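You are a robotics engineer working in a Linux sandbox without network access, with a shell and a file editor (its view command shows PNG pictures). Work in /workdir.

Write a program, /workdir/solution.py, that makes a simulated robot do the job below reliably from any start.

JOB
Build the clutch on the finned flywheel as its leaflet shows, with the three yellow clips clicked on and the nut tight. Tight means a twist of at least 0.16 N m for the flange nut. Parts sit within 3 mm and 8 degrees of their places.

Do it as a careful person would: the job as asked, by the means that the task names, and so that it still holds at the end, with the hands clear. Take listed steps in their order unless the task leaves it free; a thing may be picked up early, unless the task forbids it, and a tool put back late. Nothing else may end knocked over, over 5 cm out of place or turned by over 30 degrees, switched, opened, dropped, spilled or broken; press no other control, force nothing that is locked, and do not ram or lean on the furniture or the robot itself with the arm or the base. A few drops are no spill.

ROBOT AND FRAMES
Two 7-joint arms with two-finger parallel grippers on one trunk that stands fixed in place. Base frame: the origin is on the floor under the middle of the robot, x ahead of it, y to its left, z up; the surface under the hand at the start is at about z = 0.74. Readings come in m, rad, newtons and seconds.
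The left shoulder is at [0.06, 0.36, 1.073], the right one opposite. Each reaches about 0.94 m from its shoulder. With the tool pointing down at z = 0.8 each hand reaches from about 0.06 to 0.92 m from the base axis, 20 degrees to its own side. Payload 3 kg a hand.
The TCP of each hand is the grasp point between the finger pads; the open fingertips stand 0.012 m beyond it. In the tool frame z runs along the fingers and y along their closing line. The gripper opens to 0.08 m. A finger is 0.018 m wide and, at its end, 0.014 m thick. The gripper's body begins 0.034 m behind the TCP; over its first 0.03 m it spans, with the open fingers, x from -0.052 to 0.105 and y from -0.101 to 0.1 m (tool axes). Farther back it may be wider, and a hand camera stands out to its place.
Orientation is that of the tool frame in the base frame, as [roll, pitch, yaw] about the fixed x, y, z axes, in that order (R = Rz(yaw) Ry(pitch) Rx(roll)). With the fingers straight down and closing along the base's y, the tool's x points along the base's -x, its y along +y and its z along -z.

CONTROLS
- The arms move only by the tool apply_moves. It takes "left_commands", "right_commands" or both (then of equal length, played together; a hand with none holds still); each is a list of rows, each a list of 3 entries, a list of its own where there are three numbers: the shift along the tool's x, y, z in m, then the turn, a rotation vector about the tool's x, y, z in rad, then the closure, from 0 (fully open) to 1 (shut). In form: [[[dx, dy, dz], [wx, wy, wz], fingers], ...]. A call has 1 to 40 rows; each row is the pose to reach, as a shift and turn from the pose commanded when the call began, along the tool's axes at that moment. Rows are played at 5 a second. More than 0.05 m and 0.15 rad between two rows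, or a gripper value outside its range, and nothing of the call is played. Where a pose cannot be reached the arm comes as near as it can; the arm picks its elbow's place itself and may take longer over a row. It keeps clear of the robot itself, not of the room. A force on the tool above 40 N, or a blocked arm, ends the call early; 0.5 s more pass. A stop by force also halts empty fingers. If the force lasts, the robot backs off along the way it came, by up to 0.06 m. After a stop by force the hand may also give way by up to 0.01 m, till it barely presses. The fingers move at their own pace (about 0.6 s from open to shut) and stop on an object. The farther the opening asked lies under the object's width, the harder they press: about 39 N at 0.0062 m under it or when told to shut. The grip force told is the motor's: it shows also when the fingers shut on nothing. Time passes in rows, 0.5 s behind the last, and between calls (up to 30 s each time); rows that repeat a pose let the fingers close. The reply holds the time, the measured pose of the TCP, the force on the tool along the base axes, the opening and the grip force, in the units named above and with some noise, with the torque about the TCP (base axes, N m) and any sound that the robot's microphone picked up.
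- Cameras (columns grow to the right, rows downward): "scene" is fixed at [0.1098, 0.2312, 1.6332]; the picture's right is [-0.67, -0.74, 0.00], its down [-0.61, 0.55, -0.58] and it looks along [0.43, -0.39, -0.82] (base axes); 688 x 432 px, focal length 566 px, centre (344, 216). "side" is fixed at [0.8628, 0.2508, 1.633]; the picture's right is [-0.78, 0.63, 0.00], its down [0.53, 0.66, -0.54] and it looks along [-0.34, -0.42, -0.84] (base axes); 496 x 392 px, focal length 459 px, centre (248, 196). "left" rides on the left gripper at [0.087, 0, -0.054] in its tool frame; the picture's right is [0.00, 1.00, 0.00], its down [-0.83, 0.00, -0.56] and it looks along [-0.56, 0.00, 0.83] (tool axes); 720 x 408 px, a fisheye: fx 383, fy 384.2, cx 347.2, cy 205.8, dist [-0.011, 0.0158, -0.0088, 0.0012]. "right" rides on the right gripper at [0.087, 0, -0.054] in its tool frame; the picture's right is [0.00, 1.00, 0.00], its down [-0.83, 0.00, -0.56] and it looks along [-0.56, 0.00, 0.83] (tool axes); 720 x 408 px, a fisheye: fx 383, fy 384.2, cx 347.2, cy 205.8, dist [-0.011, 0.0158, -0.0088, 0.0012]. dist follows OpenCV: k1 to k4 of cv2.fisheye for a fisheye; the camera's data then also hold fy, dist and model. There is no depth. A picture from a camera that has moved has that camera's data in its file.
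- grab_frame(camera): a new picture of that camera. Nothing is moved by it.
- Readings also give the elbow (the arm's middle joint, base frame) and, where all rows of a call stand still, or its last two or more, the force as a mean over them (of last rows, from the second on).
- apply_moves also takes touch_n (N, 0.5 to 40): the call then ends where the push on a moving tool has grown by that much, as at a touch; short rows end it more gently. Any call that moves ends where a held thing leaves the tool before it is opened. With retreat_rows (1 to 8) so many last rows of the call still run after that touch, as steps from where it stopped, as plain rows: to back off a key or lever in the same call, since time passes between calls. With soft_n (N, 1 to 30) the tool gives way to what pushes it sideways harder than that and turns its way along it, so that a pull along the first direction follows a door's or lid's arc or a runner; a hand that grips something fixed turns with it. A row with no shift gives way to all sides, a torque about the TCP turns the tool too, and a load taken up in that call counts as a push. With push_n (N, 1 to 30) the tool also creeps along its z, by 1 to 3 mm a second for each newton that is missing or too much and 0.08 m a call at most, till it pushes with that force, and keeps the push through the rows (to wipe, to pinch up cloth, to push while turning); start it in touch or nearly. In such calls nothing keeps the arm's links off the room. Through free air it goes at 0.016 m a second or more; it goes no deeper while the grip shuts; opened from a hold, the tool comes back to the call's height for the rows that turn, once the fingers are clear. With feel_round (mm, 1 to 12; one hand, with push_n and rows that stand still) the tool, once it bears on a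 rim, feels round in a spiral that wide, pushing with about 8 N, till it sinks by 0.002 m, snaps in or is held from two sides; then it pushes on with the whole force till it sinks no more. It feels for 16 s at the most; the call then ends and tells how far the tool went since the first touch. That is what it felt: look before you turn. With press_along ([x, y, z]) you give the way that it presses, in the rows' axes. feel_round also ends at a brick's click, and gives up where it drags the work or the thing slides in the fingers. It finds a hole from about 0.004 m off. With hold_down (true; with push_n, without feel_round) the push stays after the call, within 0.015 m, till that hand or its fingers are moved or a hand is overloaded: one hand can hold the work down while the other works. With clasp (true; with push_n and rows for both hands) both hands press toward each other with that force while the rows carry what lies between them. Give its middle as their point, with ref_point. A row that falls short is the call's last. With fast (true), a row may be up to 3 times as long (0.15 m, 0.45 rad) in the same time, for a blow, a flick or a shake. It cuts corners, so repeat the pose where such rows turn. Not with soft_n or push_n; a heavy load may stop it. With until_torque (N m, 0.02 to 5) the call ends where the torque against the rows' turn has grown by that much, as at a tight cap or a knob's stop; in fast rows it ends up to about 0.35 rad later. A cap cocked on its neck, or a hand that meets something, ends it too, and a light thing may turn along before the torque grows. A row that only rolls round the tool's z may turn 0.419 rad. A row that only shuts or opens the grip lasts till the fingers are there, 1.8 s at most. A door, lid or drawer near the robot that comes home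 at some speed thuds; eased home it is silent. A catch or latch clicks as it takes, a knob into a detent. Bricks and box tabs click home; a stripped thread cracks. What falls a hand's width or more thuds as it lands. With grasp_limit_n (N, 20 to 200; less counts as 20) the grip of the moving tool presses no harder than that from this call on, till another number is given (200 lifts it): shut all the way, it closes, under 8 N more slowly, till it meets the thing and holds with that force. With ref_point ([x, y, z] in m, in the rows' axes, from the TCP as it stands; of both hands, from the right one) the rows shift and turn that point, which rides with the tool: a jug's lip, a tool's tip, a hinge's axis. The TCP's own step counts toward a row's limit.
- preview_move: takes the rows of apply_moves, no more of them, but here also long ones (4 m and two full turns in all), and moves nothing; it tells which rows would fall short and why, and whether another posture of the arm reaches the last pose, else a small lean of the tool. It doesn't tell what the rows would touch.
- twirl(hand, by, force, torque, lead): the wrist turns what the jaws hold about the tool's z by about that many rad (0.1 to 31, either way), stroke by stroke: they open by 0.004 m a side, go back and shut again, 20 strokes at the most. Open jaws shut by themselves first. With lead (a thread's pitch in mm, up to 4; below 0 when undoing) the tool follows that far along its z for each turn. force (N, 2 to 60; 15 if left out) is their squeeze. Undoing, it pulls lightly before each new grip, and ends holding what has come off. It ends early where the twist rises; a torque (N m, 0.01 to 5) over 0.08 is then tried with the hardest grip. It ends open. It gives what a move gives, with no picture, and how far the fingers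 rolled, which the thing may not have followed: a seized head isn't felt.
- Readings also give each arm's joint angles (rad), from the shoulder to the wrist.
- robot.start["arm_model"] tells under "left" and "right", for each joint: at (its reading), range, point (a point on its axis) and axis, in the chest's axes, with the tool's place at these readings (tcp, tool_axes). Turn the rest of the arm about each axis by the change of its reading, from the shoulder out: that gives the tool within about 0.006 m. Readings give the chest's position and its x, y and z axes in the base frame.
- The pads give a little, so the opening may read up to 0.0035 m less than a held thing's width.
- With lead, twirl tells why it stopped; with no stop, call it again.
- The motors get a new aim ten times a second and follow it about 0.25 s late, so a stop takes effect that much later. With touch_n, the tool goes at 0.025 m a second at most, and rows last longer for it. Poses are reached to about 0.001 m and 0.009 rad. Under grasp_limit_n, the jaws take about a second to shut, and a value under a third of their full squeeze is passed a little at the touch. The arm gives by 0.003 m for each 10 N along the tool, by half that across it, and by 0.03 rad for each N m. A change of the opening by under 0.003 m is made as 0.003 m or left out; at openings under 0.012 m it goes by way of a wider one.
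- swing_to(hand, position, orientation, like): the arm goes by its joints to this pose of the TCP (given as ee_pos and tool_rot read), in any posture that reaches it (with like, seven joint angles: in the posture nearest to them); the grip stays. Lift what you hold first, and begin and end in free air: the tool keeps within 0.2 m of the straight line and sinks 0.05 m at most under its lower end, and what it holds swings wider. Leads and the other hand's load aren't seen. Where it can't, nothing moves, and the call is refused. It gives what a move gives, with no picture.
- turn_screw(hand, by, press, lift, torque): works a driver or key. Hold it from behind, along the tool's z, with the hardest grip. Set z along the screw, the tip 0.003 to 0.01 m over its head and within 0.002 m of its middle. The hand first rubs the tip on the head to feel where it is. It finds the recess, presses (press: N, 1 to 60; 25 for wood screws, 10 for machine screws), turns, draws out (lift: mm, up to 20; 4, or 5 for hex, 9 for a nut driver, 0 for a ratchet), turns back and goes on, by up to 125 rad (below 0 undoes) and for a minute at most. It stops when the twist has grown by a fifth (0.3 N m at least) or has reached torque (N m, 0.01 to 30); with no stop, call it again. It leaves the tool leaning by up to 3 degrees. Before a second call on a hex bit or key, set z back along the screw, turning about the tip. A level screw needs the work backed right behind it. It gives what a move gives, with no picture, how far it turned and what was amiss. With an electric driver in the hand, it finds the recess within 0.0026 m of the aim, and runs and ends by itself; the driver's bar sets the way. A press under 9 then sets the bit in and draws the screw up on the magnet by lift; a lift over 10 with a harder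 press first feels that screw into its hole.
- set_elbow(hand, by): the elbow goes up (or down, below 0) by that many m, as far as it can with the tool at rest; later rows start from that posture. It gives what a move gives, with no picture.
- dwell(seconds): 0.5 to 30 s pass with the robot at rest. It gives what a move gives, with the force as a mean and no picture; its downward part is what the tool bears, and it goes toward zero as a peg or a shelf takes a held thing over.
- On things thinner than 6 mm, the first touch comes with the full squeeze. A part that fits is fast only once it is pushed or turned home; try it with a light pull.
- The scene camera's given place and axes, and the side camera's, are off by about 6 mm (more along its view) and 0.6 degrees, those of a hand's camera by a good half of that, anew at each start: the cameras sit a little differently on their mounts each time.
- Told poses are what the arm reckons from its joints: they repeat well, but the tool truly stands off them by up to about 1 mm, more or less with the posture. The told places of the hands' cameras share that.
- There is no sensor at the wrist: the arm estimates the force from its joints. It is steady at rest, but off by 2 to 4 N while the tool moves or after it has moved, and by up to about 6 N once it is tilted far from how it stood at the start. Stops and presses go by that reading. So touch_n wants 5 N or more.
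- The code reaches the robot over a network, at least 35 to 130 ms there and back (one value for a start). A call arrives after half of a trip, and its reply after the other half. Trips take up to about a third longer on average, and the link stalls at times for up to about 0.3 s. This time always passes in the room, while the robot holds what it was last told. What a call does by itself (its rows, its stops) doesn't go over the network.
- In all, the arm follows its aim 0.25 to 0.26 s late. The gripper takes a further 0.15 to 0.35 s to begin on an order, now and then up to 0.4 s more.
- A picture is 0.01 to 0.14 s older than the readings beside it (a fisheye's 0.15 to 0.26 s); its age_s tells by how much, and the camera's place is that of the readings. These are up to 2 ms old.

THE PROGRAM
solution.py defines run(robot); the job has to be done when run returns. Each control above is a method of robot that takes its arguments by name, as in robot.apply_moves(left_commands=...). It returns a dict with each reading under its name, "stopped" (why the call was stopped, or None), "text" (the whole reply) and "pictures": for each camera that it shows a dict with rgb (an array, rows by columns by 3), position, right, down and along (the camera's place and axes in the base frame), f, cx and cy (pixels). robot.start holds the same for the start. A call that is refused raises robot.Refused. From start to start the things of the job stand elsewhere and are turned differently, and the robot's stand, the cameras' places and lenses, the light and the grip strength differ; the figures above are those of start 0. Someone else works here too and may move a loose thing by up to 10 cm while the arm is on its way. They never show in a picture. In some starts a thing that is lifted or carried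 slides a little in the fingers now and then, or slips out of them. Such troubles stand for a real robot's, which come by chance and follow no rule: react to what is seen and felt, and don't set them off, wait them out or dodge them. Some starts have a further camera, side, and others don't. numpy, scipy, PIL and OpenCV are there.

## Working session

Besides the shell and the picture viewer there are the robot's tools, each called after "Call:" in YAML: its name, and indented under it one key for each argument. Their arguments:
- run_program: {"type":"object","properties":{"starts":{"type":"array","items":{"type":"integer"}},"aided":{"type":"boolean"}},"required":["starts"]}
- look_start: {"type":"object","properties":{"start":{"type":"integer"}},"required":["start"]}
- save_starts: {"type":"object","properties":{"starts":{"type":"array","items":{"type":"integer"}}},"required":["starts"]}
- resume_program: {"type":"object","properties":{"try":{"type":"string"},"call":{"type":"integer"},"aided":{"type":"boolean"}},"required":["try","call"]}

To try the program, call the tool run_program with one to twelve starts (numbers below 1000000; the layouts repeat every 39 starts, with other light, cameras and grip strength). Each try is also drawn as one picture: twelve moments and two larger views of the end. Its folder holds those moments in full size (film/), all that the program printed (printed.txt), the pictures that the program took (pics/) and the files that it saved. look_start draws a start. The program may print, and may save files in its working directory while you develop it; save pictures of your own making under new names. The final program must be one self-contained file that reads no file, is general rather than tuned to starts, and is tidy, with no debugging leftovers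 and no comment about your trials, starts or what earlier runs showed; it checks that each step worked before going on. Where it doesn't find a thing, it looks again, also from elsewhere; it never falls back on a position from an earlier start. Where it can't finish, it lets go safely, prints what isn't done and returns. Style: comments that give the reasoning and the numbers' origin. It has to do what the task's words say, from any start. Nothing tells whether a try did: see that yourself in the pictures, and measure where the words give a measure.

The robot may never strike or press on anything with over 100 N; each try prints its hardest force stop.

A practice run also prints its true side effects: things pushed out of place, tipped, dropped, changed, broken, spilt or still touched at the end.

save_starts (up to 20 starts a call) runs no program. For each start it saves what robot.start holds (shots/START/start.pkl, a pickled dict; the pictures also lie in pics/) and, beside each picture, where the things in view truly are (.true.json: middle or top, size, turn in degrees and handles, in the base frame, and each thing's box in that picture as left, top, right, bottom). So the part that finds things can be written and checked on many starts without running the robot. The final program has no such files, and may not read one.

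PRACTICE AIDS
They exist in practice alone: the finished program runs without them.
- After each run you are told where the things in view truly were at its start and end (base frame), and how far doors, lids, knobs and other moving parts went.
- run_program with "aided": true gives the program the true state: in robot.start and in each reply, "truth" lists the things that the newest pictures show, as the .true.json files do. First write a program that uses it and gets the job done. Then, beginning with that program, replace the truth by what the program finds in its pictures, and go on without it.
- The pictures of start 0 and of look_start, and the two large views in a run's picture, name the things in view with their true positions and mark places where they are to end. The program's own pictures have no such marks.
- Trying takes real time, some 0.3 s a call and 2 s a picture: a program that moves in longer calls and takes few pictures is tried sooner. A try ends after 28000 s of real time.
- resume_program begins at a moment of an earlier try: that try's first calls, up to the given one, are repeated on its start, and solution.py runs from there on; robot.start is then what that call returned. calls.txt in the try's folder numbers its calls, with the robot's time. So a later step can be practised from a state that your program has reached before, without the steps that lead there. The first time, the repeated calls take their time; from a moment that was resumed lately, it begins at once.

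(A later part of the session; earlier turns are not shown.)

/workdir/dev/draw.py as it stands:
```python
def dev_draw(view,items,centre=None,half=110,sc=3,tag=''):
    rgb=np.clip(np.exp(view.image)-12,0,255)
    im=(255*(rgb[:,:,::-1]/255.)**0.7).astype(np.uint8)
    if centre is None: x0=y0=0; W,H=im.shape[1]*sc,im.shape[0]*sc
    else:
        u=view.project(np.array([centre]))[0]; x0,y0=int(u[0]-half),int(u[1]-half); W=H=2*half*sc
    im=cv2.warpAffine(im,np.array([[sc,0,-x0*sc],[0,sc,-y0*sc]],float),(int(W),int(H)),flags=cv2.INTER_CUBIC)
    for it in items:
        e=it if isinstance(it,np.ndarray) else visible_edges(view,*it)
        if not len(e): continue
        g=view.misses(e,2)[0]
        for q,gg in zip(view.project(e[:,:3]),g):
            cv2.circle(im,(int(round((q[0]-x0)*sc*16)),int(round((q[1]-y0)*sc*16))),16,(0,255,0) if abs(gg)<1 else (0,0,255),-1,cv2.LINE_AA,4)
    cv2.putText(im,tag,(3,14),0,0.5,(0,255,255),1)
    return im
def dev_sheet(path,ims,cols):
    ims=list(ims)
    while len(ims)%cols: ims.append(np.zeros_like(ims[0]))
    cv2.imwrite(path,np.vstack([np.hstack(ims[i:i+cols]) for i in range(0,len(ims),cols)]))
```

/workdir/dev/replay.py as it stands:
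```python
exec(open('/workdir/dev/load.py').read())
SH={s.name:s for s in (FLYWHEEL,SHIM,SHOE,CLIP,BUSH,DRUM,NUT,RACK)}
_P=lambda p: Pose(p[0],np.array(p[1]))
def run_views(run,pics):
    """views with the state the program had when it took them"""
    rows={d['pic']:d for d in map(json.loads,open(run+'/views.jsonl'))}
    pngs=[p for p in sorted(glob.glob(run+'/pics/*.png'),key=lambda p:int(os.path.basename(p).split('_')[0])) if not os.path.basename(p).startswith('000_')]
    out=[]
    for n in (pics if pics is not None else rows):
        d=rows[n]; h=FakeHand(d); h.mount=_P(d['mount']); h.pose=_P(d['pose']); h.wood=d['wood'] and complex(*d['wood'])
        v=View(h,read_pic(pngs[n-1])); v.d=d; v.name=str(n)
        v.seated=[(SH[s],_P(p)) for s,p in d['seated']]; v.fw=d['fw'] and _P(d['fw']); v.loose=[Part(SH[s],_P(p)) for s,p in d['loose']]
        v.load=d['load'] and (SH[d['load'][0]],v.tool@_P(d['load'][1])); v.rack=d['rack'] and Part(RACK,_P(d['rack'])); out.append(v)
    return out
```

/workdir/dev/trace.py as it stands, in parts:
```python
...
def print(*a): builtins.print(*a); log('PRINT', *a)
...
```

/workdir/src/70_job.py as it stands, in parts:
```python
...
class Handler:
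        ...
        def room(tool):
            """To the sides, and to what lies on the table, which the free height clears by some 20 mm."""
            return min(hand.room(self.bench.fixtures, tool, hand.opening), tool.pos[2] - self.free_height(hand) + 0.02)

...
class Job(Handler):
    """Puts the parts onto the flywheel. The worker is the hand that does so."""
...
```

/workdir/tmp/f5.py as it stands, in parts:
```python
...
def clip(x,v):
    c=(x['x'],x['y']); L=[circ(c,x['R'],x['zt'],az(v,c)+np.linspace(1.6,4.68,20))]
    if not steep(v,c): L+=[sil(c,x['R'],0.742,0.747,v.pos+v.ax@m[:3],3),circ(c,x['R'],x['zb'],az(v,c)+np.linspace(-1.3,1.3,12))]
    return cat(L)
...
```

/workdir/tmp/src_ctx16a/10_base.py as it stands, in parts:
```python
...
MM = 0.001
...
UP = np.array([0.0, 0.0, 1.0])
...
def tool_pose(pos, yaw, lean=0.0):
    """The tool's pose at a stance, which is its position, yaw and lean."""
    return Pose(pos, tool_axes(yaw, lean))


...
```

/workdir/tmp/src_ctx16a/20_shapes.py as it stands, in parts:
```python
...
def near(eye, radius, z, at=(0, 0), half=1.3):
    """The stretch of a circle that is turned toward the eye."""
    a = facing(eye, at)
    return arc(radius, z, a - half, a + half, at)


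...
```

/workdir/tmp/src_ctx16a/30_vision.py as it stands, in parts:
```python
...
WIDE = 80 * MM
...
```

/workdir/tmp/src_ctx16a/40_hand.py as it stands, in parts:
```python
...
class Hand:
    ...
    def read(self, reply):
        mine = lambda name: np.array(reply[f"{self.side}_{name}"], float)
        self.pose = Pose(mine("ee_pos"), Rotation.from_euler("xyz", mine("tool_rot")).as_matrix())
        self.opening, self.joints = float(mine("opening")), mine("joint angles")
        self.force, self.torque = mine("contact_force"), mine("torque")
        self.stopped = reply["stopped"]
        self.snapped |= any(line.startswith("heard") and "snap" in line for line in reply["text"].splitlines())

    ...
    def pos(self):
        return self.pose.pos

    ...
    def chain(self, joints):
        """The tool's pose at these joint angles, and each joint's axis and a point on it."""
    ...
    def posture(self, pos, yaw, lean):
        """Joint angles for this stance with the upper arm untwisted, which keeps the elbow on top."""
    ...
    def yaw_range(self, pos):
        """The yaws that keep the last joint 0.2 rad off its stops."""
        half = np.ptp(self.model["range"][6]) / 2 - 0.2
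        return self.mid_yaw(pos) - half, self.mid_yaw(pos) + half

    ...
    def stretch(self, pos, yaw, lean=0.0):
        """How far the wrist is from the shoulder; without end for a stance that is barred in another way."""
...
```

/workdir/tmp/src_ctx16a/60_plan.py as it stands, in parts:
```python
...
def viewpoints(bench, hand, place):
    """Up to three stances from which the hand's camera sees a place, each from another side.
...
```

```bash
cd /workdir && cat dev/load.py | head -30; cat > tmp/d3.py <<'E'
import sys,pickle
exec(open('/workdir/dev/replay.py').read())
class R: start=pickle.load(open('/workdir/shots/0/start.pkl','rb')); Refused=KeyError
j=Job(R); b=j.bench; b.fixtures=np.load('runs/072_start213/map.npz')['fixtures']; h=j.hands[1]
f=b.fixtures; near=f[(abs(f[:,0]-0.77)<0.03)&(f[:,1]<-0.4)&(f[:,2]>0.9)]; print('wall y',near[:,1].max())
place=np.array([0.7688,-0.535,0.74]); st=viewpoints(b,h,place)
for s in st: print(s, h.room(f,tool_pose(*s),WIDE), h.stretch(*s))
h.opening=WIDE; h.pose=tool_pose(*st[0]); h.yaw,h.lean=st[0][1:]; h.joints=h.posture(*st[0]); end=st[1]
hub = np.append(h.shoulder[:2] + (0.45, -0.2 * h.out), max(h.pos[2], end[0][2]))
routes = [[end]] + [[(at, np.clip(yaw, *h.yaw_range(at)), 0.0) for yaw in (h.yaw, end[1])] + [end] for at in (h.pos, end[0], hub, h.pos+0.12*UP)]
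for route in routes:
    postures = [h.joints] + [h.posture(*s) for s in route]
    print('route')
    for leg in zip(postures,postures[1:]):
        ts=[h.chain(q)[0] for q in np.linspace(*leg, 2 + int(abs(leg[1] - leg[0]).max() / 0.1))]
        print('   room',[int(h.room(f,t,WIDE)/MM) for t in ts],'minz %.0f'%min((t.pos[2]-0.74)/MM for t in ts))
E
python3 tmp/d3.py
```

```text
import pickle,glob,sys,os,json,time
for f in sorted(glob.glob('/workdir/src/[1-8]*.py'))+['/workdir/dev/draw.py']: exec(compile(open(f).read(),f,'exec'))
np.set_printoptions(suppress=True,linewidth=200,precision=4)
class FakeHand:
    def __init__(s,d): s.told_mount=s.mount=Pose(*map(np.array,d['told'])); s.opening=d['opening']; s.side=d['side']
def load_views(pattern,hands=None):
    hands={} if hands is None else hands; out=[]
    for f in sorted(glob.glob(pattern)):
        d=pickle.load(open(f,'rb')); h=hands.setdefault(d['side'],FakeHand(d)); h.opening=d['opening']
        if 'mount' in d and not hasattr(h,'own'): h.mount=Pose(*d['mount'])
        h.pose=Pose(d['pos'],d['axes'])
        v=View(h,d['pic']); v.name=os.path.basename(f)[:-4]; v.d=d; out.append(v)
    return out
def read_pic(png):
    j=json.load(open(png[:-4]+'.json')); j['rgb']=cv2.imread(png)[:,:,::-1].copy(); return j
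def survey_views(run):
    info=json.load(open(run+'/info.json')); pngs=[p for p in sorted(glob.glob(run+'/pics/*.png')) if '000_' not in p]
    hands={}; out=[]
    for d,png in zip(info['views'],pngs):
        new=d['side'] not in hands; h=hands.setdefault(d['side'],FakeHand(d)); h.opening=d['opening']; pic=read_pic(png)
        h.pose=camera_pose(pic)@Pose(*map(np.array,d['told'])).inverse(); v=View(h,pic); v.name=png[-13:-4]; out.append(v)
    for side in hands:
        mine=[v for v in out if v.hand.side==side]; find_pads(hands[side],min(mine,key=lambda v:v.tool.pos[0])); hands[side].wood=np.median(np.vstack([v.chroma[v.clear>0] for v in mine]),axis=0)@(1,1j)
    return out,info['things']
SURVEYS=sorted(glob.glob('/workdir/runs/01[78]_start*'))
wall y -0.5399999999999998
(array([ 0.7688, -0.465 ,  0.85  ]), np.float64(-1.570796326794897), 0.3) 0.03 0.6224703718884392
(array([ 0.7688, -0.605 ,  0.85  ]), np.float64(1.570796326794897), 0.3) 0.004485596057522799 0.68512395894392
route
   room [30, 23, 11, 0, 0, 0, 0, 0, 0, -2, -8, -14, -20, -26, -33, -39, -45, -51, -57, -63, -69, -75, -80, -84, -82, -77, -72, -66, -60, -54, -48, -42, -36, -30, -24, -18, -12, -7, -1, 4] minz 104
route
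   room [30, 26, 23, 11, -1] minz 109
   room [-1, -1, -1, -1, -1, -1, -1, -1, -1, -1, -1, -1, -1, -1, -1, -1, -1, -1, -1, -1, -1, -1, -1, -1, -1, -1, -1, -1, -1, -1, -1, -1, -1] minz 110
   room [-1, -37, -73, -67, -31, 4] minz 108
route
   room [30, 1, -18, -54, -86, -53] minz 109
   room [-53, -53, -53, -53, -53, -53, -53, -53, -53, -53, -53, -53, -53, -53, -53, -53, -53, -53, -53, -53, -53, -53, -53, -53, -53, -53, -53, -53, -53, -53, -53, -53, -53] minz 110
   room [-53, -33, -14, 4] minz 108
route
   room [30, 30, 30, 30, 30, 30, 30, 30, 30, 30, 30] minz 110
   room [30, 30, 30, 30, 30, 30, 30, 30, 30, 30, 30, 30, 30, 30, 30, 30, 30, 30, 30, 30, 30, 30, 30, 30, 30, 30, 30, 30, 30, 30, 30, 30] minz 110
   room [30, 30, 30, 30, 30, 30, 30, 30, 27, 0, -22, -61, -75, -35, 4] minz 110
route
   room [30, 23, 18, 11, -1] minz 110
   room [-1, -1, -1, -1, -1, -1, -1, -1, -1, -1, -1, -1, -1, -1, -1, -1, -1, -1, -1, -1, -1, -1, -1, -1, -1, -1, -1, -1, -1, -1, -1, -1, -1] minz 230
   room [-1, -47, -82, -39, 4] minz 110
```

```bash
cd /workdir && for f in runs/05[6-9]*/log.txt runs/0[67]*/log.txt; do awk -v f=$f '/route -> .*False/{p=$0; getline; if ($0 !~ /route ->/ && $0 ~ /swing/) print f, substr(p,1,60), "|", substr($0,12,60)}' $f; done | grep -v 072_start213 | cut -c1-170 | head -40; python3 -c "
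import numpy as np; print(np.load('runs/072_start213/map.npz')['fixtures'].shape)"
```

```text
runs/056_start113/log.txt  150   194    route -> (1, False) |    . r [ 685.6 -310.3  109.9] o23.8 g0 F [1.0, -1.7, 0.0] Tz
runs/056_start158/log.txt  143   188    route -> (1, False) |    . r [ 457.1 -169.9  110.4] o23.8 g0 F [-2.0, 1.1, 0.3] Tz
runs/056_start158/log.txt  394   493    route -> (1, False) |    . r [ 456.3 -169.7  110.7] o20.4 g0 F [0.6, 0.0, -1.9] Tz
runs/061_start173/log.txt  621   832     route -> (3, False) |     . l [313.2 173.8 179.6] o80.0 g0 F [-0.6, -0.3, 0.3] Tz 
runs/061_start174/log.txt  333   423    route -> (1, False) |    . l [380.1 360.4 310. ] o34.4 g0 F [1.5, -3.3, -1.1] Tz -
runs/061_start179/log.txt  123   147    route -> (1, False) |    . r [ 539.8 -210.9  110.3] o23.8 g0 F [1.2, 1.3, 0.6] Tz 
runs/061_start179/log.txt  449   533    route -> (1, False) |    . r [ 539.7 -210.2  110.6] o20.6 g0 F [1.8, 1.1, 1.0] Tz 
runs/066_start183/log.txt  226   284    route -> (1, False) |    . r [ 654.6 -186.4  110.5] o24.0 g0 F [-1.1, 2.0, 0.4] Tz
runs/066_start184/log.txt 1458  2007    route -> (3, False) |    . r [ 510.7 -160.2  193.6] o34.4 g0 F [0.0, -0.6, 0.0] Tz
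runs/067_start183/log.txt  715   986    route -> (3, False) |    . r [ 655.5 -185.5  110.3] o22.9 g0 F [-0.5, -0.3, 1.0] T
runs/067_start183/log.txt 1205  1626    route -> (3, False) |    . r [ 654.4 -185.9  110.4] o20.9 g0 F [0.3, -2.0, 1.5] Tz
runs/067_start183/log.txt 1446  1965     route -> (1, False) |     . l [844.9 376.9 110.5] o80.1 g0 F [0.7, -2.1, -1.2] Tz 
runs/067_start183/log.txt 1788  2477     route -> (1, False) |     . l [845.5 376.3 110.4] o80.1 g0 F [-0.6, -1.7, 1.1] Tz 
runs/067_start193/log.txt  891  1212     route -> (3, False) |     . l [510.1 159.8 179.7] o80.0 g0 F [-0.5, -0.4, -0.4] Tz
runs/068_start194/log.txt  507   642    route -> (1, False) |    . r [444.4 -48.5  72.9] o20.6 g0 F [-1.5, 1.5, 1.7] Tz 0.
runs/068_start197/log.txt  257   343     route -> (3, False) |     . r [ 509.5 -159.6  180.1] o79.8 g0 F [0.1, -0.3, -2.1] 
runs/068_start197/log.txt  326   444    route -> (1, False) |    . r [ 456.8 -169.5  110.4] o23.7 g0 F [0.7, 0.9, 1.0] Tz 
runs/068_start197/log.txt  506   656    route -> (1, False) |    . r [ 457.2 -169.2  110.8] o20.7 g0 F [-1.0, 0.3, -1.6] T
runs/068_start198/log.txt  476   569     route -> (3, False) |     . r [ 509.7 -159.8  250.7] o80.0 g0 F [0.9, -0.4, 0.6] T
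runs/068_start198/log.txt  847  1090     route -> (3, False) |     . r [ 509.1 -159.4  250.4] o80.0 g0 F [0.9, -1.2, -0.1] 
runs/068_start199/log.txt 1045  1403   route -> (1, False) |   . r [ 642.9 -106.4  105.1] o12.6 g42 F [-0.4, 0.2, 0.7] Tz
runs/070_start194/log.txt    1   643  route -> (3, False) |  . r [469.5 -43.  220.3] o20.6 g0 F [-0.8, -0.4, 0.7] Tz 0.1
runs/071_start206/log.txt  871  1098    route -> (1, False) |    . r [ 702.4 -232.7  110.3] o20.5 g0 F [-0.5, 1.3, 0.2] Tz
runs/071_start208/log.txt  519   671     route -> (1, False) |     . r [ 826.  -144.8  110.4] o80.1 g0 F [1.0, 0.3, -4.1] T
runs/072_start210/log.txt  811  1015    route -> (3, False) |    . l [379.9 359.3 429.8] o80.0 g0 F [-0.7, 0.8, 0.2] Tz 0.
runs/072_start210/log.txt  922  1172     route -> (3, False) |     . l [509.  160.5 310.1] o80.0 g0 F [-1.1, 0.0, 0.2] Tz 0
runs/072_start210/log.txt  935  1194     route -> (3, False) |     . l [509.8 160.8 309.7] o80.0 g0 F [-0.9, -0.4, 0.4] Tz 
runs/072_start215/log.txt  725   952    route -> (1, False) |    . l [710.1  -5.3 100.3] o0.0 g24 F [0.3, -0.5, 1.5] Tz 0.
runs/072_start216/log.txt  800  1048     route -> (1, False) |     . r [ 857.1 -328.8  110. ] o80.0 g0 F [0.1, -0.5, -2.5] 
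(16715, 3)
```

```bash
cd /workdir && for s in 216 217; do n=$(grep -n "shim would not go on" runs/072_start$s/log.txt | head -1 | cut -d: -f1); sed -n $((n-58)),$((n))p runs/072_start$s/log.txt | grep -v "route ->\|refit" | awk '/take shim/{f=1} f' | cut -c1-150; echo; done
```

```text
 175   221   take shim [594.3  84.9  15. ] y0.0 t0.00 right yaw -0.00 lean 0.00 feel 0
 176   222    . r [595.2  83.9  99.1] o23.6 g0 F [0.9, -0.1, 0.9] Tz -0.25 e-184  
 177   223    . r [594.5  85.   55. ] o23.6 g0 F [0.6, 1.0, 0.6] Tz -0.1 e-176  
 179   224    look -> pic 42 yaw -0.00 lean 0.00
 180   225    . r [594.   85.   47.1] o23.6 g0 F [-0.1, 0.5, 1.2] Tz -0.29 e-174  
 181   227    . r [593.7  84.6  24.8] o23.6 g0 F [0.6, 1.6, 1.2] Tz -0.14 e-170 {'touch_n': 8} 
 182   228    . r [593.7  84.6  25. ] o16.0 g38 F [0.3, 0.7, 0.8] Tz -0.15 e-170  
 184   230    look -> pic 43 yaw -0.00 lean 0.00
 185   231    . r [594.4  85.1  39.4] o16.0 g38 F [-0.5, 0.6, -0.3] Tz -0.39 e-173  
 186   234    . r [680.6  16.2  54.9] o16.0 g38 F [0.8, 0.8, -0.2] Tz -0.22 e-172  
 186   234   carry -> True
 188   235   look -> pic 44 yaw -1.31 lean 0.00
 188   235   load shim [-0.  0. 10.] shift [0.  0.1 0. ] tilt 0.02 m0.95 
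 188   235   measure_flywheel -> [699.6 -50.4  -1.3] y105.0 t0.00 m0.91
 189   237   . r [693.  -25.2  55.5] o16.0 g38 F [0.0, 1.1, -0.2] Tz -0.25 e-185  
 189   237   line_up 
 191   238    look -> pic 45 yaw -1.31 lean 0.00
 191   238    load shim [-0.  -0.1 10. ] shift [-0.  -0.1 -0. ] tilt 0.01 m0.90 
 191   238    measure_flywheel -> [699.2 -50.2  -1.2] y104.8 t0.00 m0.92
 192   239    . r [693.1 -25.1  54. ] o16.0 g38 F [0.8, 1.1, 0.5] Tz -0.31 e-186  
 193   240    . r [692.7 -25.8  53.5] o16.0 g38 F [0.2, 1.9, 0.4] Tz -0.25 e-187  
 195   241    look -> pic 46 yaw -1.31 lean 0.00
 195   241    load shim [-0.1 -0.1 10. ] shift [-0.  0. -0.] tilt 0.02 m0.90 
 195   241    measure_flywheel -> [699.1 -50.1  -1.2] y104.6 t0.00 m0.92
 196   242    . r [692.5 -25.8  53.3] o16.0 g38 F [0.6, 1.3, -0.5] Tz -0.28 e-185  
 197   242    . r [693.3 -25.6  53.6] o16.0 g38 F [0.4, 0.4, -0.9] Tz -0.26 e-186  
 199   243    look -> pic 47 yaw -1.31 lean 0.00
 199   243    load shim [-0.1 -0.1 10. ] shift [-0. -0. -0.] tilt 0.02 m0.90 
 199   243    measure_flywheel -> [699.3 -50.4  -1.1] y104.7 t0.00 m0.88
 199   243   line_up -> goal [693.  -25.8  28.9] off [-0.1  0.2 24.8]
 200   245    . r [693.1 -25.2  48.6] o16.0 g38 F [0.3, 1.9, 0.8] Tz -0.21 e-186 {'touch_n': 9} ['stopped in row 6 (right hand): the force on the tool
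 200   245   lower -> 5.1
 200   245   line_up 
 201   246    . r [693.3 -26.2  52.5] o16.0 g38 F [0.2, 2.9, -1.7] Tz -0.23 e-187  
 203   247    look -> pic 48 yaw -1.31 lean 0.00
 203   247    load shim [-0.  -0.1 10.1] shift [0.  0.  0.1] tilt 0.03 m0.70 
 203   247    measure_flywheel -> [699.5 -50.5  -1.3] y104.7 t0.00 m0.95
 204   248    . r [693.  -24.9  52.6] o16.0 g38 F [0.6, 2.2, -1.0] Tz -0.15 e-184  
 205   249    . r [693.3 -26.3  53.8] o16.0 g38 F [1.0, 1.4, -1.1] Tz -0.25 e-187  
 207   250    look -> pic 49 yaw -1.31 lean 0.00
 207   250    load shim [-0.  -0.  10.1] shift [-0.  0. -0.] tilt 0.03 m0.80 
 207   250    measure_flywheel -> [699.4 -50.5  -1.1] y104.5 t0.00 m0.91
 207   250   line_up -> goal [693.  -26.   28.9] off [ 0.3 -0.2 24.7]
 208   252    . r [693.2 -26.4  48.9] o16.0 g38 F [-0.2, 0.4, -0.6] Tz -0.03 e-186 {'touch_n': 9} ['stopped in row 6 (right hand): the force on the to
 208   252   lower -> 5.4
 208   252  PRINT Setback 1: the shim would not go on.
```

```bash
cd /workdir && wc -l src/*.py && cat src/50_bench.py
```

```text
   109 src/10_base.py
   222 src/20_shapes.py
   317 src/30_vision.py
   246 src/40_hand.py
   329 src/50_bench.py
   321 src/60_plan.py
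   906 src/70_job.py
  2450 total


# ---------------------------------------------------------------------------
# What stands where
# ---------------------------------------------------------------------------

TABLE = 0.74            # about; measured more closely at the flywheel
CELL = 5 * MM           # of the map of heights
TALL = 0.45             # height given to a wall: above the wrist at any work pose
KIT = {DRUM: 1, BUSH: 1, SHOE: 3, NUT: 1, CLIP: 3, SHIM: 3}


class Part:
    """A shape and where it was last measured to be."""

    def __init__(self, shape, pose):
        self.shape, self.pose = shape, pose
        self.axis = UP          # where its axis pointed when a hand last let go of it

    @property
    def middle(self):
        return self.pose(self.shape.middle)

    @property
    def yaw(self):
        return self.pose.yaw if self.shape.period and not self.fallen else 0.0

    @property
    def fallen(self):
        """Whether it has fallen over, or leans on something at least as high as the rack's base."""
        return self.pose.tilt > min(UPRIGHT, 2.5 * MM / self.shape.radius)

    def rims(self):
        return np.vstack(corners(self.shape, self.pose))

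    def hide_in(self, view):
        for points in corners(self.shape, self.pose):
            view.cover(points)


def on_table(shape):
    """The doubt in the pose of a part whose height is known."""
    return spread(3, 0.1, 0, 0.05 * bool(shape.period))


def share_coloured(view, points, colour):
    """The share of these points that the picture shows in this colour; hidden ones count half."""
    pixels = view.project(points)
    return view.tinted(pixels, colour).sum() / ((len(points) + view.shows(pixels).sum()) / 2)


def coloured(view, shape, pose):
    """Whether the part's top shows its colour; glare or a neighbour may take half of it."""
    return share_coloured(view, pose(shape.skin), shape.colour) > 0.45


def believed(view, shape, pose, least, behind=None):
    """Whether the part is there. Glare can wash a colour out, so a very good match is believed without it."""
    return match([view], shape, pose, behind) > (least if coloured(view, shape, pose) else 0.85)


def find(views, shape, level):
    """The likeliest poses of a part in pictures from on high, best first."""
    seen = []
    for view in views:
        # From 0.3 m up, the picture is sharp enough within 0.24 m of this point.
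        ahead = view.camera.pos + 0.13 * heading(bearing(view.camera.axes[:, 2]))
        for score, pose in search(view, shape, np.append(ahead[:2], level), 0.24, max(MM, shape.radius / 30), 10):
            pose = fit([view], shape, pose, spread(2, turn=0.05), (3, 2, 2))
            # The leaflet shows the same parts, but not with wood round them. The drum may have the flywheel under it.
            around = arc(shape.radius / MM + (22 if shape is DRUM else 8), 0)[:, :3] + pose(shape.middle)
            if coloured(view, shape, pose) and share_coloured(view, around, WOOD) > 0.2:
                seen.append((score * match([view], shape, pose), pose))
    # A part scores 0.6 or more, a shim 0.5 and a laden flywheel 0.35; things that only look like them, less.
    poses, least = [], {SHIM: 0.38, DISC: 0.3}.get(shape, 0.52)
    for merit, pose in sorted(seen, key=lambda s: -s[0]):
        if merit > least and all(apart(pose(shape.middle), p(shape.middle)) > max(shape.radius, 0.014) for p in poses):
            poses.append(pose)
    return poses


def stand_clip(views, place):
    """The pose of a clip that stands here on one of its ends. Its outline is the same either way; the bore tells."""
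    bore = moved(arc(4.1, CLIP_TOP), Pose(place))
    bore_up = np.mean([~np.isnan(view.misses(bore, 3)[0]) for view in views]) > 0.6
    return Pose(place) @ CLIP_FLIPPED if bore_up else Pose(place)


def odd_points(views, centre, half, cell, known):
    """Points just above the table at which something, but none of the known parts, hides the wood.

    A bright part mirrors the wood in its lower faces. So several heights are tried, and one picture in four may differ.
    """
    offsets, points = np.arange(-half, half, cell), []
    for height in (4, 11, 18):
        grid = centre + np.stack(np.meshgrid(offsets, offsets, height * MM), axis=-1)[:, :, 0]
        shown = wood = 0
        for view in views:
            pixels = view.project(grid)
            shown, wood = shown + view.shows(pixels), wood + view.wooden(pixels)
        odd = (shown > 1) & (wood <= shown / 4)
        for part in known:
            odd &= np.linalg.norm((grid - part.middle)[..., :2], axis=2) > part.shape.radius * (part.shape is not RACK)
        points.append(grid[odd])
    return np.vstack(points)


def shake(views, shape, pose):
    """A fit may settle with only some of the edges right. So it is begun anew 3 mm or 0.25 rad off, in every way."""
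    centre = Pose(shape.middle + shape.height / 2 * UP)
    for _ in range(3):
        starts = [(pose @ centre).nudged(way * step) @ centre.inverse()
                  for step in spread(3, 3, 0.25, 0.25) for way in (1, -1)]
        poses = [fit(views, shape, start, spread(3, 3, 0.12, 0.15), (9, 5, 3, 2)) for start in starts]
        pose = max([pose] + poses, key=lambda p: evidence(views, shape, p))
    return pose


def convincing(views, part):
    """Among so many attitudes, one fits by chance in some picture; a part that is there fits in all that show it."""
    found = [hits([view], part.shape, part.pose) for view in views]
    shares = [some.mean() for some in found if len(some) >= 15]
    inside = np.vstack([0.75 * rims + 0.25 * rims.mean(axis=0) for rims in corners(part.shape, part.pose)])
    # Wood in deep shade comes close to bronze.
    tinted = any(share_coloured(view, inside, part.shape.colour) > 0.4 > share_coloured(view, inside, SHADED_WOOD)
                 for view in views)
    # A shoe may show only its lining's colour. Its edges then have to make up for that: chance gives 180 at best.
    return len(shares) > 1 and min(shares) > 0.5 and (tinted or evidence(views, part.shape, part.pose) > 230)


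def find_any_way(views, shape, spot):
    """The part as it lies at this spot, whichever way up, and how well it matches: 0 if it is not there."""
    # Upright, leaning on something, on either side (a flange tips it to 1.85 rad) or on its head.
    # The drum is too broad to turn over in so short a fall.
    tilts = {SHIM: (0, 0.5, 1.0, 1.5), DRUM: (0, 0.25, 0.5, 1.0, 1.57)}.get(shape, (0, 0.6, 1.57, 1.85, np.pi, -1.57))
    # The spot may be off by a third of the part's radius, and a mm is about 3 px.
    size = max(shape.radius / MM, 14)
    poses, reaches = [], [reach for reach in (40, 24, 14, 9, 5, 3, 2) if reach <= size]
    for tilt in tilts:
        for yaw in np.arange(24 if shape.period or 0 < tilt < np.pi else 1) * TURN / 24:
            # The shoe is tilted about its length; for the other parts one axis is as good as another.
            part = Part(shape, Pose(axes=spin(yaw * UP) @ spin(tilt * heading(SHOE_TURN + np.pi / 2))))
            low, high = part.rims().min(axis=0), part.rims().max(axis=0)
            start = Pose(spot - (low + high * (1, 1, 0)) / (2, 2, 1), part.pose.axes)
            poses.append(fit(views, shape, start, spread(0.3 * size, 1.5, 0.12, 0.15), reaches))
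    pose = shake(views, shape, max(poses, key=lambda p: evidence(views, shape, p)))
    merit = match(views, shape, pose) * convincing(views, Part(shape, pose))
    # A part that stands within 2 mm of the table's height stands squarely on it.
    foot = pose(shape.middle + shape.height / 2 * UP) - shape.height / 2 * UP
    if standing := abs(foot[2] - spot[2]) < 2 * MM:
        foot[2] = spot[2]
    if shape is CLIP and abs(pose.axes[2, 2]) > 0.95:
        pose = stand_clip(views, foot)
    elif pose.tilt < UPRIGHT and standing:
        pose = Pose.flat(foot, pose.yaw * bool(shape.period)) @ Pose(-shape.middle)
    return Part(shape, pose), merit


def find_rack(views, near):
    """Wood on wood shows faintly, and one side of a rib passes for the other; so all places along it are tried."""
    starts = [fit(views, RACK, pose, on_table(RACK))
              for view in views for _, pose in search(view, RACK, near, 0.075, 0.7 * MM, 2)]
    poses = sorted((start @ Pose((x * MM, 0, 0)) for start in starts for x in range(-58, 59, 2)),
                   key=lambda p: -match(views, RACK, p))[:8]
    pose = likeliest(views, RACK, [fit(views, RACK, p, on_table(RACK)) for p in poses])
    if pose is None or match(views, RACK, pose) < 0.35:
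        raise Trouble("the shims' rack is not to be seen")
    return Part(RACK, pose)


class Bench:
    """The table with the kit on it, and whatever else stands in the hands' way."""

    def __init__(self):
        self.level = TABLE
        self.flywheel, self.rack, self.loose = None, None, []
        self.seated = []                    # (shape, pose on the flywheel)
        self.pending = None                 # the same for a part that is not yet known to be home
        self.spots = []                     # places where something unknown has come to lie
        self.usual = None                   # the points that hid the wood when the kit was still complete
        self.ghosts = []                    # (shape, place) where a closer look showed no such part
        self.top = None                     # the table top, less what stands on it and is not of the kit
        self.mishaps = []                   # (hand, position, yaw) of grips that failed
        self.fixtures = np.zeros((0, 3))    # points on the walls, the leaflet and other people's things
        self.bare = np.zeros((0, 3))        # points well inside the table top

    def parts(self):
        return [part for part in [self.flywheel, self.rack] + self.loose if part]

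    def obstacles(self, *but):
        return np.vstack([self.fixtures] + [part.rims() for part in self.parts() if part not in but])

    def count_seated(self, shape):
        return sum(s is shape for s, _ in self.seated)

    def missing(self, shape):
        return self.count_seated(shape) + sum(part.shape is shape for part in self.loose) < KIT[shape]

    def on_top(self, point):
        """Whether a point lies on the table top, as that was mapped with the kit complete."""
        return self.top is None or self.top.query(point[:2])[0] < 6 * MM

    def note(self, seated=None, pending=None):
        """Keep the flywheel's shape up to date with what is on it."""
        self.seated += [seated] * bool(seated)
        self.pending = pending
        self.flywheel.shape = assembly(self.seated, pending)

    def odd_spots(self, views, centre, half, cell, known):
        """Places where something unknown, of a part's size, has come to lie; nearest first."""
        points = odd_points(views, centre, half, cell, known)
        if self.usual:      # else a part at the foot of a wall would merge with that
            points = points[self.usual.query(points)[0] > 4 * MM]
        cells = tuple(np.round((points - centre + half)[:, :2].T / cell).astype(int))
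        odd = np.zeros([int(2 * half / cell) + 2] * 2, bool)
        odd[cells] = True
        labels = ndimage.label(odd)[0]
        # A shim on its edge hides 25 square mm, the drum 5300.
        areas = np.bincount(labels.ravel()) * (cell / MM) ** 2
        spots = [centre + np.append(np.argwhere(labels == i).mean(axis=0) * cell - half, 0)
                 for i in range(1, len(areas)) if 15 < areas[i] < 8000]
        return sorted(filter(self.on_top, spots), key=lambda spot: apart(spot, centre))

    def add(self, part):
        """Take in a part that was so far mapped as something unknown."""
        self.loose.append(part)
        # The map blurs a part by some 20 mm. What is far higher than any part stays, as it must be a wall.
        close = spatial.KDTree(part.rims()[:, :2]).query(self.fixtures[:, :2])[0] < 0.025
        self.fixtures = self.fixtures[~close | (self.fixtures[:, 2] > self.level + 0.07)]

    def over_rack(self, points):
        """Whether any of these points lies within the rack's outline."""
        return bool(self.rack) and (abs(self.rack.pose.inverse()(points)[..., :2]) < (0.062, 0.014)).all(axis=-1).any()

    def racked(self, part):
        return part.shape is SHIM and self.over_rack(part.middle)

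    def off_rib(self, point):
        """How far along the rack a point lies from the middle of the nearest rib, in mm."""
        return min((self.rack.pose.inverse()(point)[0] / MM - rib for rib in RIBS), key=abs)

    def find_rest(self, views, shim):
        """How a shim lies: flat on the table, the rack or a rib, or leaning on a rib at 35 degrees."""
        poses = []
        for height, tilt in ((0, 0), (RACK_TOP, 0), (RIB_TOP, 0), (10.5, 0.6), (10.5, -0.6)):
            centre = np.append(shim.middle[:2], self.level + height * MM)
            for _, pose in search(views[0], SHIM, centre, 0.015, 0.4 * MM, 2):
                pose = Pose(pose.pos, spin(tilt * self.rack.pose.axes[:, 1]))
                poses.append(fit(views, SHIM, pose, spread(3, 0.5, 0.1 * bool(tilt))))
                poses[-1].pos[2] = centre[2]
        return max(poses, key=lambda p: match(views, SHIM, fit(views, SHIM, p, spread(1, 1))), default=shim.pose)

    def find_flywheel(self, views):
        """Its rim gives its place, and its pins or the parts on them its turn."""
        places = [pose.pos for pose in find(views, DISC, self.level) if self.on_top(pose.pos)][:2]
        if self.count_seated(BUSH):
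            # The drum hides much of the flywheel, and is then the better mark.
            places += [pose.pos - DRUM_SEAT * MM * UP for pose in find(views, DRUM, self.level + DRUM_SEAT * MM)[:1]]
        if not places:
            raise Trouble("the flywheel is not to be seen")

        def nearest(place):
            return sorted(views, key=lambda view: apart(view.tool.pos, place))[:3]

        place = max(places, key=lambda p: sum(match([view], DISC, fit([view], DISC, Pose(p), spread(1)))
                                              for view in nearest(p)))
        whole = assembly(self.seated, self.pending)
        return Part(whole, self.choose_third(nearest(place), turn_to_match(nearest(place), whole, Pose(place))))

    def choose_third(self, views, pose):
        """The flywheel's thirds look alike. Parts that only some of them bear tell them apart, else its last turn."""
        def merit(pose):
            seen = [believed(view, shape, fit([view], shape, pose @ seat, spread(1.5, turn=0.05)), 0.5)
                    for shape, seat in borne if sum(s is shape for s, _ in borne) < KIT[shape] for view in views]
            return sum(seen), -abs(wrap(pose.yaw - (self.flywheel or pose).yaw))

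        borne = self.seated + [self.pending] * bool(self.pending)
        return max((Pose.flat(pose.pos, pose.yaw + third) for third in THIRDS), key=merit)

    def take_in(self, views):
        """Find all parts anew. Each is then left out of the pictures, lest a hole in it pass for a small part."""
        self.flywheel, self.loose = self.find_flywheel(views), []
        for view in views:
            self.flywheel.hide_in(view)
        for shape in filter(self.missing, KIT):
            # A shim lies up to 15 mm above the table; it is sought at a height in between.
            for pose in find(views, shape, self.level + 11 * MM * (shape is SHIM)):
                part = Part(shape, pose)
                ghost = any(s is shape and apart(place, part.middle) < 0.008 for s, place in self.ghosts)
                if self.missing(shape) and self.on_top(part.middle) and not ghost:
                    self.loose.append(part)
                    for view in views:
                        part.hide_in(view)
        # This square holds all that a survey pictures.
        everywhere = (views, np.array([0.65, -0.12, self.level]), 0.55, 2.5 * MM, self.parts())
        self.spots = self.odd_spots(*everywhere)
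        top = self.map_out(views)
        if self.top is None and not any(map(self.missing, KIT)):
            self.top, self.usual = spatial.KDTree(top[:, :2]), spatial.KDTree(odd_points(*everywhere))

    def map_out(self, views):
        """Map the heights: a point in the air is free if some picture shows the table behind it. Returns the top."""
        grid = np.stack(np.meshgrid(np.arange(0.25, 1.15, CELL), np.arange(-0.8, 0.65, CELL), self.level,
                                    indexing="ij"), axis=-1)[:, :, 0]
        height = np.full(grid.shape[:2], TALL)
        for view in views:
            wood = abs(view.colour() - WOOD[0]) < WOOD[1]
            wood = cv2.erode(wood.astype(np.uint8) & view.clear, np.ones((3, 3), np.uint8))
            for rise in np.arange(0, 0.13, 0.01):
                free = view.sample(wood, view.project(grid + rise * UP), cv2.INTER_NEAREST) > 0
                height[free] = np.minimum(height[free], rise)
        for part in self.parts():       # these are known more closely by their shapes
            height[np.linalg.norm((grid - part.middle)[..., :2], axis=2) < part.shape.radius + 0.02] = 0
        height[(height < 0.015) & (ndimage.grey_opening(height, 3) == 0)] = 0       # specks in the grain
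        # The table top is the largest level patch. Where it ends to either side, a wall is assumed.
        patches = ndimage.label(ndimage.binary_opening(height == 0, np.ones((5, 5))))[0]
        top = patches == np.bincount(patches[patches > 0]).argmax()
        height[:, ~top.any(axis=0)] = TALL
        for j in np.flatnonzero(top.any(axis=0)):
            first, last = np.flatnonzero(top[:, j])[[0, -1]]
            # On the robot's side the table just ends. On the far side the leaflet leans back at 61 degrees.
            height[:first, j] = 0
            height[last:, j] = np.minimum(1.8 * (grid[last:, j, 0] - grid[last, j, 0]), TALL)
        # Only the tops and the steep faces are kept, as points 15 mm apart. Places to put things keep 50 mm from them.
        foot = ndimage.minimum_filter(height, 3)
        self.fixtures = np.vstack([(grid + (height - drop)[..., None] * UP)[(height - drop > foot) & (height > 0)]
                                   for drop in np.arange(0, TALL, 0.015)])
        self.bare = grid[::2, ::2][ndimage.binary_erosion(top, iterations=10)[::2, ::2]]
        return grid[top]
```

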